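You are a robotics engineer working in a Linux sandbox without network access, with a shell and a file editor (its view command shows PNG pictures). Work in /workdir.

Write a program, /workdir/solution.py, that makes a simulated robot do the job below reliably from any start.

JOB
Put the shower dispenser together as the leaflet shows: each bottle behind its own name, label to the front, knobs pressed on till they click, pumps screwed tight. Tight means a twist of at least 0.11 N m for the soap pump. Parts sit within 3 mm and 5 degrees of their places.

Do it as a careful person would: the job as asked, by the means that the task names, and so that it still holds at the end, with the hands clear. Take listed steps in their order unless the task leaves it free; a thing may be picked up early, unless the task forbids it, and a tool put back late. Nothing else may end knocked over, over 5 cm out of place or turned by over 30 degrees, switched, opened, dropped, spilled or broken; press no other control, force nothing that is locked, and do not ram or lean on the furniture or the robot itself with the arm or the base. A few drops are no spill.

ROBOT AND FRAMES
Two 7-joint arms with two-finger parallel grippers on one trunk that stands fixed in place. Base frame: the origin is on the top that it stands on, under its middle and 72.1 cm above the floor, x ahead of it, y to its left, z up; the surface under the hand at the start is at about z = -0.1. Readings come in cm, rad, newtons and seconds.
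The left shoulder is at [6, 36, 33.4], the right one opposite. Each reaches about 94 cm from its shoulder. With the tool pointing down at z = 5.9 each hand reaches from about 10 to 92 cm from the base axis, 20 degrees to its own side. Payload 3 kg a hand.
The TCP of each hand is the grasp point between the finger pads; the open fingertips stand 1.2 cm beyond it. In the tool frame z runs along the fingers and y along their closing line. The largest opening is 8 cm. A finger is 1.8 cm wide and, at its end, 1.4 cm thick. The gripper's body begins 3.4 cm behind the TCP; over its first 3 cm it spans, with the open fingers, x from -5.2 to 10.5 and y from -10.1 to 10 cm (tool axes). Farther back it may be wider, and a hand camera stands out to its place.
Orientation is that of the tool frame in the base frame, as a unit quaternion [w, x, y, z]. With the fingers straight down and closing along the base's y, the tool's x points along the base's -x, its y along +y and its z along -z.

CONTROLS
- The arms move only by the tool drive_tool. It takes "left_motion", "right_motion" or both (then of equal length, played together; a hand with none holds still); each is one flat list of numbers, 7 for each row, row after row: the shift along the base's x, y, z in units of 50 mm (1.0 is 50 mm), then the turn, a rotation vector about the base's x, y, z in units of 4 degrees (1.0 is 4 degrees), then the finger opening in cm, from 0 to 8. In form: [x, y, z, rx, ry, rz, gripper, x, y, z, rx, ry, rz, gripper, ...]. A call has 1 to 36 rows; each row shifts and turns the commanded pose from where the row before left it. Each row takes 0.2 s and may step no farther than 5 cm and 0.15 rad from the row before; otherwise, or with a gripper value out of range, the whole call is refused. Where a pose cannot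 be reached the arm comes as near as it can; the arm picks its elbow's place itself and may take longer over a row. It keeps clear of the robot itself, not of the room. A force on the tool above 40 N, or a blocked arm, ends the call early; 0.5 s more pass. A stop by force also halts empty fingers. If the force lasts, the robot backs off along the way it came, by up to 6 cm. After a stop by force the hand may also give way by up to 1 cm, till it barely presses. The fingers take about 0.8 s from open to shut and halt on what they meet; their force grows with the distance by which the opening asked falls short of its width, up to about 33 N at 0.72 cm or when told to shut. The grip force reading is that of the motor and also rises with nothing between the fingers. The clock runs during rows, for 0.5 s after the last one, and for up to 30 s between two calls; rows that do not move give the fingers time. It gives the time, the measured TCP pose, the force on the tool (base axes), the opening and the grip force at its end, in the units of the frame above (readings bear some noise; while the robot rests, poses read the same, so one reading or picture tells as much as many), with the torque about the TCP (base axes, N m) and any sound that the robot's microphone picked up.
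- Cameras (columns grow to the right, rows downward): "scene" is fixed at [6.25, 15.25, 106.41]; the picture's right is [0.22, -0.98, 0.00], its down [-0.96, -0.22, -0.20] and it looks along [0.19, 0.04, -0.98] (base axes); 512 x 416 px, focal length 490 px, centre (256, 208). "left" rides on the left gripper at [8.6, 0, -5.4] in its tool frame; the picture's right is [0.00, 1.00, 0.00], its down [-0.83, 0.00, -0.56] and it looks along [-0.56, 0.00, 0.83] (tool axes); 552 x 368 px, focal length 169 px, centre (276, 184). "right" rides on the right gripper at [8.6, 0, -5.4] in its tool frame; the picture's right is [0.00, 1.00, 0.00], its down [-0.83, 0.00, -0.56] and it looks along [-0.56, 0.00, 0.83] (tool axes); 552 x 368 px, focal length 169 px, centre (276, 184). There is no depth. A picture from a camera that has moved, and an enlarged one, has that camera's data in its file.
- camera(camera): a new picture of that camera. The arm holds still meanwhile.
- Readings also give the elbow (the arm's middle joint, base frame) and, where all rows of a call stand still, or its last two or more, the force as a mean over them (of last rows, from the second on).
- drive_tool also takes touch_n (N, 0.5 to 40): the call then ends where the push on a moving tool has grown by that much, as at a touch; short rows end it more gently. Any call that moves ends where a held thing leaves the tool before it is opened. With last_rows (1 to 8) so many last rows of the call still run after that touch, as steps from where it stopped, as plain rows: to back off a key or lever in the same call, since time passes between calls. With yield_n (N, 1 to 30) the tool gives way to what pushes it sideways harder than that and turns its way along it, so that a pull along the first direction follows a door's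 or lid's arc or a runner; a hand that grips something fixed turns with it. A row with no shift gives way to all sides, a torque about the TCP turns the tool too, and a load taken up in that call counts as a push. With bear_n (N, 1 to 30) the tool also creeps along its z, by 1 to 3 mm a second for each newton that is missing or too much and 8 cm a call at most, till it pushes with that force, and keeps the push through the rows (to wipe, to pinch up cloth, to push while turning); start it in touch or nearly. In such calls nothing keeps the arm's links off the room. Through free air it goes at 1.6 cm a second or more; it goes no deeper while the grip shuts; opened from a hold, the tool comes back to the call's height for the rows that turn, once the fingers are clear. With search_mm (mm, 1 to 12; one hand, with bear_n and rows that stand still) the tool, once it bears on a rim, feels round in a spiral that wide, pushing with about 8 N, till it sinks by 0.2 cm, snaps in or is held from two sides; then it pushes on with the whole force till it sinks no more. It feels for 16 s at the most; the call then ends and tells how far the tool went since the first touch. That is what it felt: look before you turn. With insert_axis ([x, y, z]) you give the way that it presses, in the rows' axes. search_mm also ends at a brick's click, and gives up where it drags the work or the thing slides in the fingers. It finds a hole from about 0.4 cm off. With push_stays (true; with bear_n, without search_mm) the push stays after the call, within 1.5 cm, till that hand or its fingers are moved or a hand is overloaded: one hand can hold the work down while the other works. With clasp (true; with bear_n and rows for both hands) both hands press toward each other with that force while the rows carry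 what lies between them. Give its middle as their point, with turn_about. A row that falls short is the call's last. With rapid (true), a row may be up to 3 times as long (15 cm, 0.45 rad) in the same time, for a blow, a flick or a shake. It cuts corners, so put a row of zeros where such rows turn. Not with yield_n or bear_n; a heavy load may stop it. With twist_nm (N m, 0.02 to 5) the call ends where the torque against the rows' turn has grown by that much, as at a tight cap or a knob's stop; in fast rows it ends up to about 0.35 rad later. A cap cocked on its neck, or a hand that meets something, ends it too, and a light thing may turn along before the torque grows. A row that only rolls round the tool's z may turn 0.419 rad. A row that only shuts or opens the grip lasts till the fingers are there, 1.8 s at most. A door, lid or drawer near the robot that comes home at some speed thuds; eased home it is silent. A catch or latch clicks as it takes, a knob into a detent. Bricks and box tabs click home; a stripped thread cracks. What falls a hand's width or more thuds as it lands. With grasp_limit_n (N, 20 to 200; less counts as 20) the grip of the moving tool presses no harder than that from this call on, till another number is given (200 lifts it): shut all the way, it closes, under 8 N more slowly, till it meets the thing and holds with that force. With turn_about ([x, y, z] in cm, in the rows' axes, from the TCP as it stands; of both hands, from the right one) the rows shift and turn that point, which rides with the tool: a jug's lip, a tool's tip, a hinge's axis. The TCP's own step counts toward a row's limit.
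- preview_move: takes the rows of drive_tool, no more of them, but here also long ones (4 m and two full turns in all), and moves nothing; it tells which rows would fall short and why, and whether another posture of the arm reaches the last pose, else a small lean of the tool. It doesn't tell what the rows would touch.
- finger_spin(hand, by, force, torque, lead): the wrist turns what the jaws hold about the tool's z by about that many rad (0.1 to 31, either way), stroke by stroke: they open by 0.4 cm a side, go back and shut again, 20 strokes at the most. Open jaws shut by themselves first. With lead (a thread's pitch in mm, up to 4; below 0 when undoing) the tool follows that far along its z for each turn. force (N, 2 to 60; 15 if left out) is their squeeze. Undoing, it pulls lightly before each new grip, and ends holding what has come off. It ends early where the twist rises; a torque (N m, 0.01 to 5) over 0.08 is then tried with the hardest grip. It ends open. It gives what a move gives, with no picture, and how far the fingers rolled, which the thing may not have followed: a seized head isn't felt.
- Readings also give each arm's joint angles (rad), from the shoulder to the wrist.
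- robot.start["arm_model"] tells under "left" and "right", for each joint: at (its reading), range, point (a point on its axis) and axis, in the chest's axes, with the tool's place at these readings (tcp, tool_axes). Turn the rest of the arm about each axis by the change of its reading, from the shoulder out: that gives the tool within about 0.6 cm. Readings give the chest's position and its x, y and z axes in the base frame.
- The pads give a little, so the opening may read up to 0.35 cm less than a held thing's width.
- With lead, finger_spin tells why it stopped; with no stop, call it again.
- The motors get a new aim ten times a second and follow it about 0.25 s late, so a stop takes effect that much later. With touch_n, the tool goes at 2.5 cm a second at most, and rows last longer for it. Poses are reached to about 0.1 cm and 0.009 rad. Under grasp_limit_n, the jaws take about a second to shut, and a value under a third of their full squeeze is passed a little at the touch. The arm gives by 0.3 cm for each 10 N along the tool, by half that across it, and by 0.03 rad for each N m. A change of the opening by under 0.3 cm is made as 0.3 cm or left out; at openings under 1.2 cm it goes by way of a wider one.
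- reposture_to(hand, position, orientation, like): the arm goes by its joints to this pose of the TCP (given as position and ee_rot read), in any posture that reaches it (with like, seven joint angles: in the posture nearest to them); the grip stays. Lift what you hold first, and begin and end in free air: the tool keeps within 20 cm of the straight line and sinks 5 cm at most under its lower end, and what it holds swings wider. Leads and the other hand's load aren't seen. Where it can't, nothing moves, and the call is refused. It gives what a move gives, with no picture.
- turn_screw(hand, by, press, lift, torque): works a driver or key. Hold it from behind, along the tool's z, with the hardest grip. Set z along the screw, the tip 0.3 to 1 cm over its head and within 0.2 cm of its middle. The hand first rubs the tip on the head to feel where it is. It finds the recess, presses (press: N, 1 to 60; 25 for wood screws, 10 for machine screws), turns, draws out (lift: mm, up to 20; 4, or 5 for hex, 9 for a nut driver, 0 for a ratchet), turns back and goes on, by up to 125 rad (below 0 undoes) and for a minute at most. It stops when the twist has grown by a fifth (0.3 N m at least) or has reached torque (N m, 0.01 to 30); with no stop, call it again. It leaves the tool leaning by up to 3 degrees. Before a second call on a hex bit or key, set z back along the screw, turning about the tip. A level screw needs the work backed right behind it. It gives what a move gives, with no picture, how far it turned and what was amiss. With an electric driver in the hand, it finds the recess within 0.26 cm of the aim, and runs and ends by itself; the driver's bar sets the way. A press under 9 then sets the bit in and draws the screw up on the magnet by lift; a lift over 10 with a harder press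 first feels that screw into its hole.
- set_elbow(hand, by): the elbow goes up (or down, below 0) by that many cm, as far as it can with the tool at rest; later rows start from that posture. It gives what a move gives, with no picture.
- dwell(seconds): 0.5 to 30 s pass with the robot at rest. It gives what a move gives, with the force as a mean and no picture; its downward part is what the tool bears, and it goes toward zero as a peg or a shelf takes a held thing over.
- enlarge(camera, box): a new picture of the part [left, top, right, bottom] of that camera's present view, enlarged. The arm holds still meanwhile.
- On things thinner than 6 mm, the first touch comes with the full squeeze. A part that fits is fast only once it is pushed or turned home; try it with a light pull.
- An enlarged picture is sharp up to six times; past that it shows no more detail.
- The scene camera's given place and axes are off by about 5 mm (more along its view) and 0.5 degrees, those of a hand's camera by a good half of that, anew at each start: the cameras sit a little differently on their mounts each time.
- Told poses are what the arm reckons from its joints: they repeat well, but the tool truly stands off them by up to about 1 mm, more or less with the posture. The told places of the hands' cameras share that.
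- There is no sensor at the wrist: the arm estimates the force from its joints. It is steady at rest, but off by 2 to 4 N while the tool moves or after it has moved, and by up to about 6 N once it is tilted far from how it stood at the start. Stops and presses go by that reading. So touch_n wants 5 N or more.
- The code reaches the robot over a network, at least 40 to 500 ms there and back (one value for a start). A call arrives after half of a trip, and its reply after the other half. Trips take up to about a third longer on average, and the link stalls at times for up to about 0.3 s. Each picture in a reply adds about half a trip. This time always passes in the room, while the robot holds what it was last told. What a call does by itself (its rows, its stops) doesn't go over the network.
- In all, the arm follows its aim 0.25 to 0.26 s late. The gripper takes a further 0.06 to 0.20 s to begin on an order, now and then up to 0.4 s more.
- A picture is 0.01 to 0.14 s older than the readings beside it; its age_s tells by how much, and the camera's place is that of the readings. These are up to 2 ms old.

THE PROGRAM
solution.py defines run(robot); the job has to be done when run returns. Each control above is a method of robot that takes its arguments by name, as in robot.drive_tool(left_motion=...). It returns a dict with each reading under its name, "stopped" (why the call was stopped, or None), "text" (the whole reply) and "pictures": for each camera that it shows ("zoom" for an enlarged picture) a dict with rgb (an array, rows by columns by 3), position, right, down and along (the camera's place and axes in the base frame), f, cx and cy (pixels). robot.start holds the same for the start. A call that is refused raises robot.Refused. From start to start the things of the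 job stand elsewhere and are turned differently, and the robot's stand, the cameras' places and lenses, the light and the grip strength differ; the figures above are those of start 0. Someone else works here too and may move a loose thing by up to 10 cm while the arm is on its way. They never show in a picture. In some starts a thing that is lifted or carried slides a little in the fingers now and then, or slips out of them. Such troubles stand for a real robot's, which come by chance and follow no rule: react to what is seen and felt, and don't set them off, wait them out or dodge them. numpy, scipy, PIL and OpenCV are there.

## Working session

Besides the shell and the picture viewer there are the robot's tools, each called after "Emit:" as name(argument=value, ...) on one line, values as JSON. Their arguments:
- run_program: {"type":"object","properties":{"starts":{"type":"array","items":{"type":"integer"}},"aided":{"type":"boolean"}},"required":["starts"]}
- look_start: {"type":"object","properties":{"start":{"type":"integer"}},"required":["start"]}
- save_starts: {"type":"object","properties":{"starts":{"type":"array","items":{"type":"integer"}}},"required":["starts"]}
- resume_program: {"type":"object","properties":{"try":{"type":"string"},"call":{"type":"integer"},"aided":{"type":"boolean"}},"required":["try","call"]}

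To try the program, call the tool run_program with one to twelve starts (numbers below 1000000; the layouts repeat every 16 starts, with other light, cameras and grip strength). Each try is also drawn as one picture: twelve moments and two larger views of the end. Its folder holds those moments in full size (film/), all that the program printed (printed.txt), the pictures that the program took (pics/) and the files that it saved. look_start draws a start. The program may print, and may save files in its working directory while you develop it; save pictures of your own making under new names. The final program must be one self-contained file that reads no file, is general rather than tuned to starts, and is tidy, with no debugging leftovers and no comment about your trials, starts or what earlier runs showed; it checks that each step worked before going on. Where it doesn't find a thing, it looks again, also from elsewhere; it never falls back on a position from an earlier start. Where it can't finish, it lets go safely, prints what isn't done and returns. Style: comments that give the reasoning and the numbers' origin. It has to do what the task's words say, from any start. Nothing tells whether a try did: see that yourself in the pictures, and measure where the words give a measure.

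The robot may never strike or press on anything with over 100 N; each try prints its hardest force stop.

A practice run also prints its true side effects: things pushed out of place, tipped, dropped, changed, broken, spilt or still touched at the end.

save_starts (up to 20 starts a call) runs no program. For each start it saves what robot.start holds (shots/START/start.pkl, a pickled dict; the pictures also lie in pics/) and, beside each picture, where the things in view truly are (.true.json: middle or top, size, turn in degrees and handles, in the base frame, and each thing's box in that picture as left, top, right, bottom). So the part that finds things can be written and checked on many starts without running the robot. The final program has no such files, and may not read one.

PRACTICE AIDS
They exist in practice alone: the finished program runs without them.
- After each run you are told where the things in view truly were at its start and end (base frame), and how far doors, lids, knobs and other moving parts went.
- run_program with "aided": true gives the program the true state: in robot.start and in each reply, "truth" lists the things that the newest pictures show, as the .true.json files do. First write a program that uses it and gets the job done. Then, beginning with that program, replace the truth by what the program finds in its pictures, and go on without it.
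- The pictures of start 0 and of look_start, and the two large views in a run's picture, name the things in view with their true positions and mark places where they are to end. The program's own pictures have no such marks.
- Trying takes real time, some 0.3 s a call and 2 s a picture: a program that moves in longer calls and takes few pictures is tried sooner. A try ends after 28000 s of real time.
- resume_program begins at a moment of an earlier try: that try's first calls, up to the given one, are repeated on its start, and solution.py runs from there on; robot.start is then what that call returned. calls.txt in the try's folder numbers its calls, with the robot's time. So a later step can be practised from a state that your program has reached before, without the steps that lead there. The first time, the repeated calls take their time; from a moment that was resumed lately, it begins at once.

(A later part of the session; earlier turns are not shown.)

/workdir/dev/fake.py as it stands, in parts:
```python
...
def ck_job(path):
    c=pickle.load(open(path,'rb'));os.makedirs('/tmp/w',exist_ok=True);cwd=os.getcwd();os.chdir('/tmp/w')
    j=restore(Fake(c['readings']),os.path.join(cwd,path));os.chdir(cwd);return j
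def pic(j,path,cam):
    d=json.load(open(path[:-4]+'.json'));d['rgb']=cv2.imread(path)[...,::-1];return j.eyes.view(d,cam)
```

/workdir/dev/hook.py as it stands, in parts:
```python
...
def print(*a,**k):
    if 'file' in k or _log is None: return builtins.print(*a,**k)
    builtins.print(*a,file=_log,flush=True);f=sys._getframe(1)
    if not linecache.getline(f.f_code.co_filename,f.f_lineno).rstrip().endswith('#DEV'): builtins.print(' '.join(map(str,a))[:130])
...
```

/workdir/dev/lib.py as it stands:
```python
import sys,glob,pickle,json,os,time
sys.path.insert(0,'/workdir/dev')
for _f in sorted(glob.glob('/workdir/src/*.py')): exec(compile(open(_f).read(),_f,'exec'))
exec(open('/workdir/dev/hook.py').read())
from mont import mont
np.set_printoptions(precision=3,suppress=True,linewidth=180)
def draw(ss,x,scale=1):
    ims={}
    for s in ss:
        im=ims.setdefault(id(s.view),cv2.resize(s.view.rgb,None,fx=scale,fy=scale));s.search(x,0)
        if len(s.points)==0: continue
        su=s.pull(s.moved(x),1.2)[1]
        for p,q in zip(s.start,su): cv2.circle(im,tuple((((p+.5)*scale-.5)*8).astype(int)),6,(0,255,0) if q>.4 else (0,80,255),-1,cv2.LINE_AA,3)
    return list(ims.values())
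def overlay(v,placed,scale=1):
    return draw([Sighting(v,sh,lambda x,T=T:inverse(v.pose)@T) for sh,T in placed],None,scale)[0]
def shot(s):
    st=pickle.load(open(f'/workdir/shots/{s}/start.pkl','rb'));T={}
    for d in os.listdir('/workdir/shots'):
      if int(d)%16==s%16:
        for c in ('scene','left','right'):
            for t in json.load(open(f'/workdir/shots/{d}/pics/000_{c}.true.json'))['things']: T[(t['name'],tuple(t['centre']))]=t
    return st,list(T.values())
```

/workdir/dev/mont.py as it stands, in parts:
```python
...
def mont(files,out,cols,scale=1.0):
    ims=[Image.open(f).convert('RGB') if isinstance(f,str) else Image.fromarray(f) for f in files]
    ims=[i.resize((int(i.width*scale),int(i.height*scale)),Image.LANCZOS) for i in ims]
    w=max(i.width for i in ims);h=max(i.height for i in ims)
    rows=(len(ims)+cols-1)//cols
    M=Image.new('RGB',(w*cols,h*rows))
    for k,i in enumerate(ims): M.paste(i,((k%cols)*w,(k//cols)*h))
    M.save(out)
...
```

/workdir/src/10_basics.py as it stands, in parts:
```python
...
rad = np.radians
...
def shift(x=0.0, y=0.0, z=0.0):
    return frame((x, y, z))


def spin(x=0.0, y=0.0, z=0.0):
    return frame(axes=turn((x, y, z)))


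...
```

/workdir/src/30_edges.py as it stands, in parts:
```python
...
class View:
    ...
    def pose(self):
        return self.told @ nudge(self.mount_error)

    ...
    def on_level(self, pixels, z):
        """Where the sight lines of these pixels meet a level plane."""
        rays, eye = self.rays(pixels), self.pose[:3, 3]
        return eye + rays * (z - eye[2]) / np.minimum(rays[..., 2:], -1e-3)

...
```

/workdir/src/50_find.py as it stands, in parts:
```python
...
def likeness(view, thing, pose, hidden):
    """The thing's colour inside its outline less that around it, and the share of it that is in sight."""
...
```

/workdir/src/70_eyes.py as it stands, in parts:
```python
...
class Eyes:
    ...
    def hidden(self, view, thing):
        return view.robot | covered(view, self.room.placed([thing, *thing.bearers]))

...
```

```bash
cd /workdir && cat > /tmp/a.py <<'E'
import sys; sys.path.insert(0,'/workdir/dev')
from fake import *
ims=[]
for r,ck,p,cam,i,T in (('1','t133','157_zoom','left',1,(20.1,53.1,-82)),('14','t236','269_zoom','left',3,(13.9,-4,-85)),('14','t99','122_zoom','right',1,(12.2,6.1,-87))):
    j=ck_job(f'runs/027_start{r}/ck_{ck}.pkl');v=pic(j,f'runs/027_start{r}/pics/{p}.png',cam);t=j.kit.parts[i]
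    T=shift(T[0],T[1],j.room.level)@spin(z=rad(T[2]))
    h=j.eyes.hidden(v,t);print(likeness(v,t,T,h))
    ims+=[overlay(v,[(t.shape,T)])]
    eye=v.pose[:3,3];z=j.room.level+5.95
    m=v.colours[t.colour]>.6
    sp=v.on_level(np.argwhere(m)[::2,::-1],z);print(np.unique(np.round(sp[:,:2]/8),axis=0,return_counts=True),eye)
mont(ims,'/tmp/m.png',3,.6)
E
python /tmp/a.py
```

```text
(0.6882227659225464, np.float64(0.9989370183364337))
(array([[2., 6.],
       [2., 7.],
       [3., 6.],
       [3., 7.]]), array([ 631, 3735, 3581, 3444])) [ 1.624 62.266 29.482]
(0.789114773273468, np.float64(0.9713127533520424))
(array([[ 1., -1.],
       [ 1., -0.],
       [ 2., -1.],
       [ 2., -0.],
       [ 3., -1.],
       [ 3., -0.]]), array([1285, 1117, 5240, 6121,  106,  269])) [ 4.219 -4.699 21.875]
(0.8186041712760925, np.float64(1.0))
(array([[1., 0.],
       [1., 1.],
       [2., 0.],
       [2., 1.]]), array([ 569, 4413,  516, 8403])) [ 9.198 -0.098 21.189]
```

View /tmp/m.png

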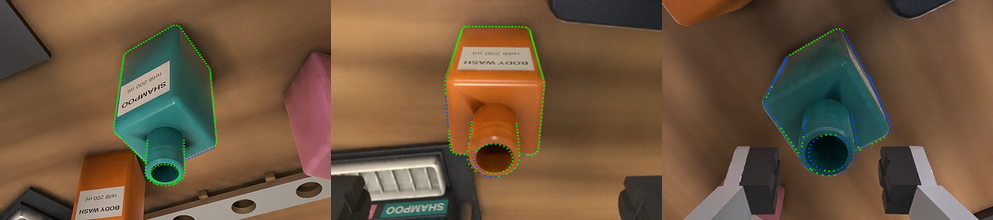

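```bash
cd /workdir; grep -B12 -A6 -m1 "no room" runs/027_start0/log.txt | cut -c1-170; echo; grep -B9 -A9 "did not go down" runs/027_start13/log.txt | cut -c1-170; echo; grep -B3 "pump is not" runs/027_start12/log.txt | cut -c1-150; awk '$1>=60 && $1<=61' runs/027_start7/trace.txt | cut -c1-250;  awk '($1>=55 && $1<=58)||($1>=75&&$1<=78)' runs/027_start14/trace.txt | cut -c1-220; grep -h "   seat\|NOT IN" runs/027*/log.txt | awk '{print $NF}' | sort | head -5 | tr '\n' ' '; grep -h "   grip" runs/027*/log.txt | tr -d '[]' | awk '{m=0;for(i=2;i<=4;i++) if($i>.25||$i<-.25) m=1; for(i=5;i<=7;i++) if($i>2.5||$i<-2.5) m=1; if(m||$8<.55) print}'
```

```text
find pump 0.69 [43.51 -0.36 9.37 yaw -84.6 tilt 0.0]
   width 2.26
   grip [-0.13  0.05  0.17] [0.06 1.44 0.  ] 0.78
   legs 2 drift [ 0.01 -0.   -0.01  0.   -0.   -0.   -0.  ] [ 0.04 -0.47 -0.    2.74  0.01  0.85 -0.17]
   caddy [-0.06 -0.07 -0.04 yaw -0.0 tilt 0.0] 0.71
   grip [ 0.   -0.03  0.01] [-0.    0.01 -0.08] 0.77
   lowered [-0.03 0.02 -0.12 yaw -0.0 tilt 0.2] [-1.2  0.7 -0.2] False
   caddy [-0.03 0.05 -0.05 yaw -0.0 tilt 0.0] 0.71
   grip [ 0.01  0.05 -0.02] [-0.    0.02 -0.32] 0.73
   lowered [0.02 -0.01 -0.04 yaw 0.3 tilt 0.2] [-1.8 -1.1  0.9] True
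   turned 2.01 None [-6.82 2.24 11.36 yaw -114.7 tilt 0.2] [-1.1 -2.7  7.2] [0.11, 0.07, 0.08]
   turned 4.3 None [-6.80 2.29 11.27 yaw 113.7 tilt 0.1] [-2.6  0.3 12.6] [0.1, 0.08, 0.16]
pump: the hand has no room to turn the pump
TROUBLE at call 519
checkpoint t519 call 519
take pump left 0.4 [0.00 0.00 4.00 yaw 90.0 tilt 180.0] [ 0.04 -0.17  0.    2.82  0.    0.49 -1.33]
   legs 2 drift [ 0.    0.   -0.01 -0.   -0.    0.    0.01]
   caddy [0.06 0.01 -0.00 yaw -0.0 tilt 0.0] 0.74
   width 2.22

find locking bar 0.58 [37.36 8.61 0.26 yaw 88.2 tilt 0.0]
   width 3.94
   grip [0.03 0.01 0.08] [-0.25  0.06  0.45] 0.83
   legs 2 drift [-0.04 -0.    0.04  0.01 -0.02 -0.01  0.01] [ 1.09  0.45  0.    1.96  0.    0.73 -0.3 ]
   caddy [-0.01 -0.17 0.02 yaw -1.2 tilt 0.0] 0.77
   grip [-0.02 -0.01  0.01] [ 0.15 -0.08 -0.09] 0.82
   lowered [-0.01 0.02 2.81 yaw 0.1 tilt 0.5] [ 1.6 -0.2 -0.1] True
   FELT [0.15 0.01 2.01 yaw 0.3 tilt 5.9]
   lowered [0.15 -0.01 2.01 yaw 0.4 tilt 5.6] [ 1.5 -2.5  1.6] True
locking bar: the locking bar did not go down into its place
TROUBLE at call 299
checkpoint t299 call 299
   legs 2 drift [-0.04  0.01  0.04 -0.   -0.04  0.    0.03] [ 0.66  0.5   0.45  1.96 -0.31  0.75 -3.26]
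   caddy [0.01 0.08 -0.00 yaw 1.3 tilt 0.0] 0.72
   grip [ 0.05 -0.01  0.05] [ 0.05 -3.12 -0.08] 0.85
   lowered [-0.00 -0.00 0.02 yaw -0.2 tilt 0.1] [ 1.8 -3.  -0.5] True
   caddy [0.01 0.10 -0.00 yaw -0.1 tilt 0.0] 0.73
   seat locking bar [-0.03 0.02 0.02 yaw -0.1 tilt 0.3] 0.83
checkpoint 5 call 323

take pump right 0.23 [0.00 0.00 4.00 yaw -90.0 tilt 180.0] [ 0.03 -0.07 -0.04  2.8  -0.01  0.41 -0.  ]
   legs 2 drift [-0.   -0.    0.01  0.    0.    0.    0.01]
find pump 0.51 [43.78 -36.41 8.79 yaw -106.0 tilt 0.0]
pump: the pump is not where it was
--
take pump right 0.6 [0.00 0.00 4.00 yaw 90.0 tilt 180.0] [-0.01 -0.07 -0.    2.8   0.    0.41 -2.87]
   legs 2 drift [ 0.05  0.   -0.05 -0.   -0.03  0.    0.02]
find pump 0.73 [43.86 -36.35 8.78 yaw -89.4 tilt 0.0]
pump: the pump is not where it was
60 121.3 drive_tool {'right_motion': ([0.08, 0.01, 0.01, -0.12, 0.46, 0.48], 3, 1.7)} -> [19.24, -53.38, 2.77] F [-0.2, -0.1, 1.1] M [-0.21, -0.08, -0.09] w 1.7 0.2 
61 123.5 drive_tool {'right_motion': ([-0.03, -0.06, -1.66, -0.2, -0.32, -0.02], 4, 1.7), 'touch_n': 7.0} -> [19.13, -53.44, 1.07] F [-0.4, 0.2, 2.4] M [-0.16, 0.02, 0.19] w 1.7 0.2 stopped in row 4 (right hand): the force on the tool changed by as m
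55 112.1 drive_tool {'right_motion': ([-0.1, 0.06, 0.0, 0.16, -0.21, -0.12], 3, 1.7)} -> [25.66, -45.05, 2.61] F [-2.0, 1.9, -0.8] M [-0.05, -0.2, 0.06] w 1.7 0.1 
56 113.7 drive_tool {'right_motion': ([0.05, -0.01, -1.54, -0.19, 0.31, -0.07], 4, 1.7), 'touch_n': 7.0} -> [25.68, -45.02, 1.1] F [-2.2, 3.0, -0.5] M [0.03, -0.3, -0.1] w 1.7 0.0 
57 115.1 drive_tool {'right_motion': ([0.0, 0.0, 0.0, 0.0, 0.0, 0.0], 4, 0.0)} -> [25.68, -45.03, 1.12] F [-1.4, 3.8, 0.5] M [-0.25, -0.19, 0.17] w 0.2 44.1 stops so far: 1, the hardest at 40 N | stopped in row 2 (right 
58 116.5 drive_tool {'right_motion': ([0.0, 0.0, 1.51, 0.0, 0.0, 0.0], 2, 0.0), 'touch_n': 12.0} -> [25.71, -45.04, 2.64] F [-2.5, 1.6, -0.6] M [-0.1, -0.39, 0.0] w 0.2 43.4 stops so far: 1, the hardest at 40 N
75 147.9 drive_tool {'right_motion': ([0.05, 0.07, -0.05, -0.17, 0.22, -0.28], 3, 0.0)} -> [25.71, -17.56, 2.43] F [-0.1, -0.2, 0.0] M [0.13, -0.09, -0.05] w 0.2 44.8 stops so far: 1, the hardest at 40 N
76 149.3 drive_tool {'right_motion': ([0.03, -0.02, 0.07, 0.22, -0.41, -0.29], 3, 0.0)} -> [25.79, -17.58, 2.51] F [-1.5, -0.5, 0.3] M [0.11, -0.09, -0.06] w 0.2 44.4 stops so far: 1, the hardest at 40 N
77 150.7 drive_tool {'right_motion': ([0.0, 0.0, -1.16, 0.0, 0.0, 0.0], 4, 0.0), 'touch_n': 7.0} -> [25.81, -17.54, 1.99] F [-0.8, -0.3, 3.4] M [0.0, -0.11, -0.12] w 0.2 43.8 stops so far: 2, the hardest at 40 N | stoppe
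78 152.5 drive_tool {'right_motion': ([0.0, 0.0, 0.0, 0.0, 0.0, 0.0], 4, 1.0)} -> [25.81, -17.54, 1.99] F [-1.2, 0.5, 0.1] M [0.06, -0.12, -0.11] w 0.99 0.2 stops so far: 2, the hardest at 40 N
0.61 0.65 0.67 0.69 0.72    grip -0.07  0.05  0.1  3.66 0.26 5.29 0.81
   grip  0.05 -0.01  0.05  0.05 -3.12 -0.08 0.85
   grip  0.09 -0.03  0.01 0.63 3.24 0.16 0.55
   grip  0.07 -0.04  0.01  2.97  0.87 -2.92 0.84
```

```bash
cd /workdir && wc -l src/*.py && cat src/10_*.py src/20_*.py
```

```text
   152 src/10_basics.py
    67 src/20_parts.py
   160 src/30_edges.py
    95 src/40_arm.py
   106 src/45_room.py
   198 src/50_find.py
    90 src/55_kit.py
   430 src/60_body.py
   156 src/70_eyes.py
   255 src/75_survey.py
   188 src/78_handle.py
   188 src/79_fit.py
    93 src/80_job.py
  2178 total
import itertools

import cv2
import numpy as np
from scipy import ndimage
from scipy.sparse.csgraph import dijkstra
from scipy.spatial import ConvexHull
from scipy.spatial.transform import Rotation

# ---------------------------------------------------------------------------
# Poses: 4 x 4 matrices, in cm
# ---------------------------------------------------------------------------

HANDS = ("left", "right")
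UP = np.array([0.0, 0.0, 1.0])
rad = np.radians


def turn(vector):
    return cv2.Rodrigues(np.asarray(vector, float))[0]


def turn_vector(matrix):
    return Rotation.from_matrix(matrix).as_rotvec()


def frame(place=(0, 0, 0), axes=np.eye(3)):
    pose = np.eye(4)
    pose[:3, :3], pose[:3, 3] = axes, place
    return pose


def shift(x=0.0, y=0.0, z=0.0):
    return frame((x, y, z))


def spin(x=0.0, y=0.0, z=0.0):
    return frame(axes=turn((x, y, z)))


def nudge(six):
    return frame(six[:3], turn(six[3:]))


def inverse(pose):
    return frame(-pose[:3, :3].T @ pose[:3, 3], pose[:3, :3].T)


def apply(pose, points):
    return np.asarray(points, float) @ pose[:3, :3].T + pose[:3, 3]


def unit(vector):
    return vector / np.maximum(np.linalg.norm(vector, axis=-1, keepdims=True), 1e-9)


def wrap(angle, period=2 * np.pi):
    return (angle + period / 2) % period - period / 2


def heading(pose):
    return np.arctan2(pose[1, 0], pose[0, 0])


def tilt(pose):
    return np.arccos(np.clip(pose[2, 2], -1, 1))


def apart(one, other):
    return np.linalg.norm(one[:3, 3] - other[:3, 3])


def angle_between(one, other):
    return np.linalg.norm(turn_vector(one[:3, :3] @ other[:3, :3].T))


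# ---------------------------------------------------------------------------
# Shapes: unions of convex solids, each given by its corners
# ---------------------------------------------------------------------------

def box(x0, x1, y0, y1, z0, z1):
    return np.array(list(itertools.product((x0, x1), (y0, y1), (z0, z1))), float)


def lathe(profile, x=0.0, y=0.0, sides=28):
    """A round solid, from (radius, height) pairs."""
    angles = np.arange(sides) * 2 * np.pi / sides
    return np.array([(x + r * np.cos(a), y + r * np.sin(a), z) for r, z in profile for a in angles])


def rounded(half_x, half_y, radius, profile):
    """A block with round corners, from (inset, height) pairs."""
    points = []
    for quarter, (sx, sy) in enumerate(((1, 1), (-1, 1), (-1, -1), (1, -1))):
        for a in (quarter + np.linspace(0, 1, 4)) * np.pi / 2:
            points += [(sx * (half_x - radius) + (radius - inset) * np.cos(a),
                        sy * (half_y - radius) + (radius - inset) * np.sin(a), z) for inset, z in profile]
    return np.array(points)


class Shape:
    """Knows which of its edges show from a given place, and what it hides."""

    def __init__(self, solids, spacing=0.4):
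        self.solids = solids
        self.corners = np.vstack(solids)
        self.middle = (self.corners.min(0) + self.corners.max(0)) / 2
        self.radius = np.linalg.norm(self.corners - self.middle, axis=1).max()
        self.planes, ends, shares, faces, weights = [], [], [], [], []
        first = 0
        for solid in solids:
            hull = ConvexHull(solid)
            self.planes.append(np.unique(hull.equations.round(5), axis=0).astype(np.float32))
            for i, (triangle, beside) in enumerate(zip(hull.simplices, hull.neighbors)):
                for k, j in enumerate(beside):
                    normals = hull.equations[[i, j], :3]
                    if j < i or normals[0] @ normals[1] > 0.99999:
                        continue
                    a, b = np.delete(triangle, k)
                    length = np.linalg.norm(solid[a] - solid[b])
                    count = max(1, round(length / spacing))
                    ends += [(first + a, first + b)] * count
                    shares += list((np.arange(count) + 0.5) / count)
                    faces += [normals] * count
                    weights += [length / count / spacing] * count
            first += len(solid)
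        self.ends, self.shares = np.array(ends), np.array(shares)[:, None]
        a, b = self.corners[self.ends.T]
        self.points, self.tangents = a + (b - a) * self.shares, unit(b - a)
        self.faces, self.weights = np.array(faces), np.array(weights)
        self.sharp = np.sum(self.faces[:, 0] * self.faces[:, 1], 1) < 0.5

    def hides(self, eye, points, skin=0.012):
        """Which sight lines from the eye to the points pass through the shape, deeper than skin."""
        hidden = np.zeros(len(points), bool)
        rays = (points - eye).astype(np.float32)
        for planes in self.planes:
            outside = (planes[:, :3] @ eye + planes[:, 3] + skin).astype(np.float32)
            rate = rays @ planes[:, :3].T + np.float32(1e-9)
            crossing = -outside / rate
            enter = np.where(rate < 0, crossing, 0).max(1, initial=0)
            leave = np.where(rate > 0, crossing, 1).min(1, initial=1)
            hidden |= enter < leave
        return hidden

    def edges_from(self, eye):
        """Indices of the edge points on an outline or on a sharp crease."""
        facing = np.einsum("nkj,nj->nk", self.faces, eye - self.points) > 0
        shown = np.flatnonzero((facing[:, 0] != facing[:, 1]) | (facing.all(1) & self.sharp))
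        return shown[~self.hides(eye, self.points[shown])]


# ---------------------------------------------------------------------------
# The parts. Sizes (cm) are measured from calibrated close-up pictures.
# A part's origin is under its middle, x runs along it and -y is its front.
# ---------------------------------------------------------------------------

FLOOR = 0.8                 # of the caddy's pockets
ROW_Y = 2.25                # the line of pockets and posts
PITCH = 6.8                 # from pocket to pocket
POST_X = 10.8
SHOULDER = 9.8              # of the seated bottles: the bar lies on it
BAR_THICK = 0.8
BAR_REST = 0.9              # height of the wooden rest that the bar comes on
BOTTLE_HIGH = 11.9
KNOB_HIGH = 2.0
FINGERTIP = 1.2             # beyond the grasp point
DISH_Y = -2.85
RACK_HIGH = 9.4             # the pumps' collars stand on the rack's top
PUMP_TOP = 4.5              # above the collar's lower rim, which is the pump's origin
TUBE = 8.8                  # below it
THREAD_TOP = 11.5           # height of the collar's rim in the caddy where the thread takes it
LEAD = 0.3                  # of the thread, per turn
THREAD = 4 * np.pi          # it is two turns long, so the nozzle ends as it was set on

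CADDY = Shape([
    box(-12, 12, -5.55, 5.55, 0, 0.55),
    box(-9.8, 9.8, -0.77, -0.43, 0.3, 4.1),
    box(-9.8, 9.8, 4.95, 5.25, 0.3, 4.75),
    box(-9.7, 9.7, -5.15, -4.95, 0.3, 1.0),
    *[solid for s in (1, -1) for solid in (
        box(s * 2.7, s * 4.1, -0.5, 5.0, 0.3, 3.45),
        box(s * 9.5, s * 9.79, -0.5, 5.0, 0.3, 3.45),
        box(s * 9.5, s * 9.69, -5.0, -0.6, 0.3, 1.0),
        lathe([(0.6, 0.3), (0.6, 9.7)], s * POST_X, ROW_Y, 20),
        lathe([(0.4, 9), (0.4, 11.65), (0.26, 11.95)], s * POST_X, ROW_Y, 20))]], 0.5)
# Openings are drawn as thin lids, which gives their rims as edges.
DISH = Shape([rounded(9.4, 2.0, 0.5, [(0.2, 0), (0, 0.4), (0, 1.4), (0.1, 1.5)]),
              rounded(9.08, 1.68, 0.2, [(0, 1.45), (0, 1.501)])])
BOTTLE = Shape([rounded(2.6, 2.6, 0.5, [(0.49, 0), (0.25, 0.07), (0.07, 0.25), (0, 0.5),
                                        (0, 8.5), (0.07, 8.75), (0.25, 8.93), (0.49, 9)]),
                lathe([(1.2, 8.5), (1.2, 11.8), (1.1, BOTTLE_HIGH)]),
                lathe([(0.89, 11.85), (0.89, BOTTLE_HIGH + 0.001)])], 0.25)
BAR = Shape([box(-12, 12, -2, 2, 0, BAR_THICK),
             *[lathe([(r, 0.75), (r, BAR_THICK + 0.001)], x)
               for x, r in ((-POST_X, 0.46), (-PITCH, 1.29), (0, 1.29), (PITCH, 1.29), (POST_X, 0.46))]])
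KNOB = Shape([lathe([(0.95, 0), (0.95, 1.55), (0.8, 1.83), (0.4, KNOB_HIGH)])], 0.12)
PUMP = Shape([lathe([(1.6, 0), (1.6, 1.8), (1.42, 2.1)]),
              lathe([(0.44, 1), (0.44, 3.6)]),
              lathe([(1.15, 3.3), (1.15, 4.4), (1.06, PUMP_TOP)]),
              box(-0.39, 0.39, -3.58, -0.5, 3.75, 4.3),
              lathe([(0.25, -TUBE), (0.25, 1)], sides=12)], 0.2)
NOZZLE = Shape(PUMP.solids[3:4], 0.2)
RACK = Shape([box(-10.5, 10.5, -2.1, 2.1, 8.5, RACK_HIGH),
              box(-10.49, -9.5, -2.09, 2.09, 0, 9), box(9.5, 10.49, -2.09, 2.09, 0, 9)], 0.6)
LEAFLET_SHEET = Shape([box(-21, 21, 0, 0.2, 0, 30.4)], 30)
LEAFLET_LEAN = shift(0, -9.65, 0.15) @ spin(x=rad(-30))
LEAFLET = Shape([apply(LEAFLET_LEAN, LEAFLET_SHEET.corners)], 1.5)

# One finger, from its pad's face (y = 0) outward, in tool axes: dark pad, metal tip, shank.
FINGER = Shape([np.array([(s * x, y, z) for s in (1, -1) for x, y, z in corners]) for corners in (
    ((0.88, 0, -0.54), (1.09, 0.83, -0.71), (0.88, 0, 0.8), (0.7, 0, 1.11), (0.4, 0, 1.21),
     (1.09, 0.83, 0.74), (0.85, 0.83, 1.0)),
    ((1.08, 0.8, -0.7), (1.08, 1.29, -0.7), (1.08, 0.8, 0.74), (1.08, 1.29, 0.64), (0.85, 1.25, 0.95)),
    ((1.07, 0.69, -0.72), (1.07, 1.43, -0.72), (1.07, 1.85, -2.6), (1.07, 2.6, -2.6),
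     (1.07, 1.85, -3.7), (1.07, 2.6, -3.7)))], 0.08)
PALM = Shape([box(-2.2, 2.2, -30, 30, -9, -3.55)], 9)
```

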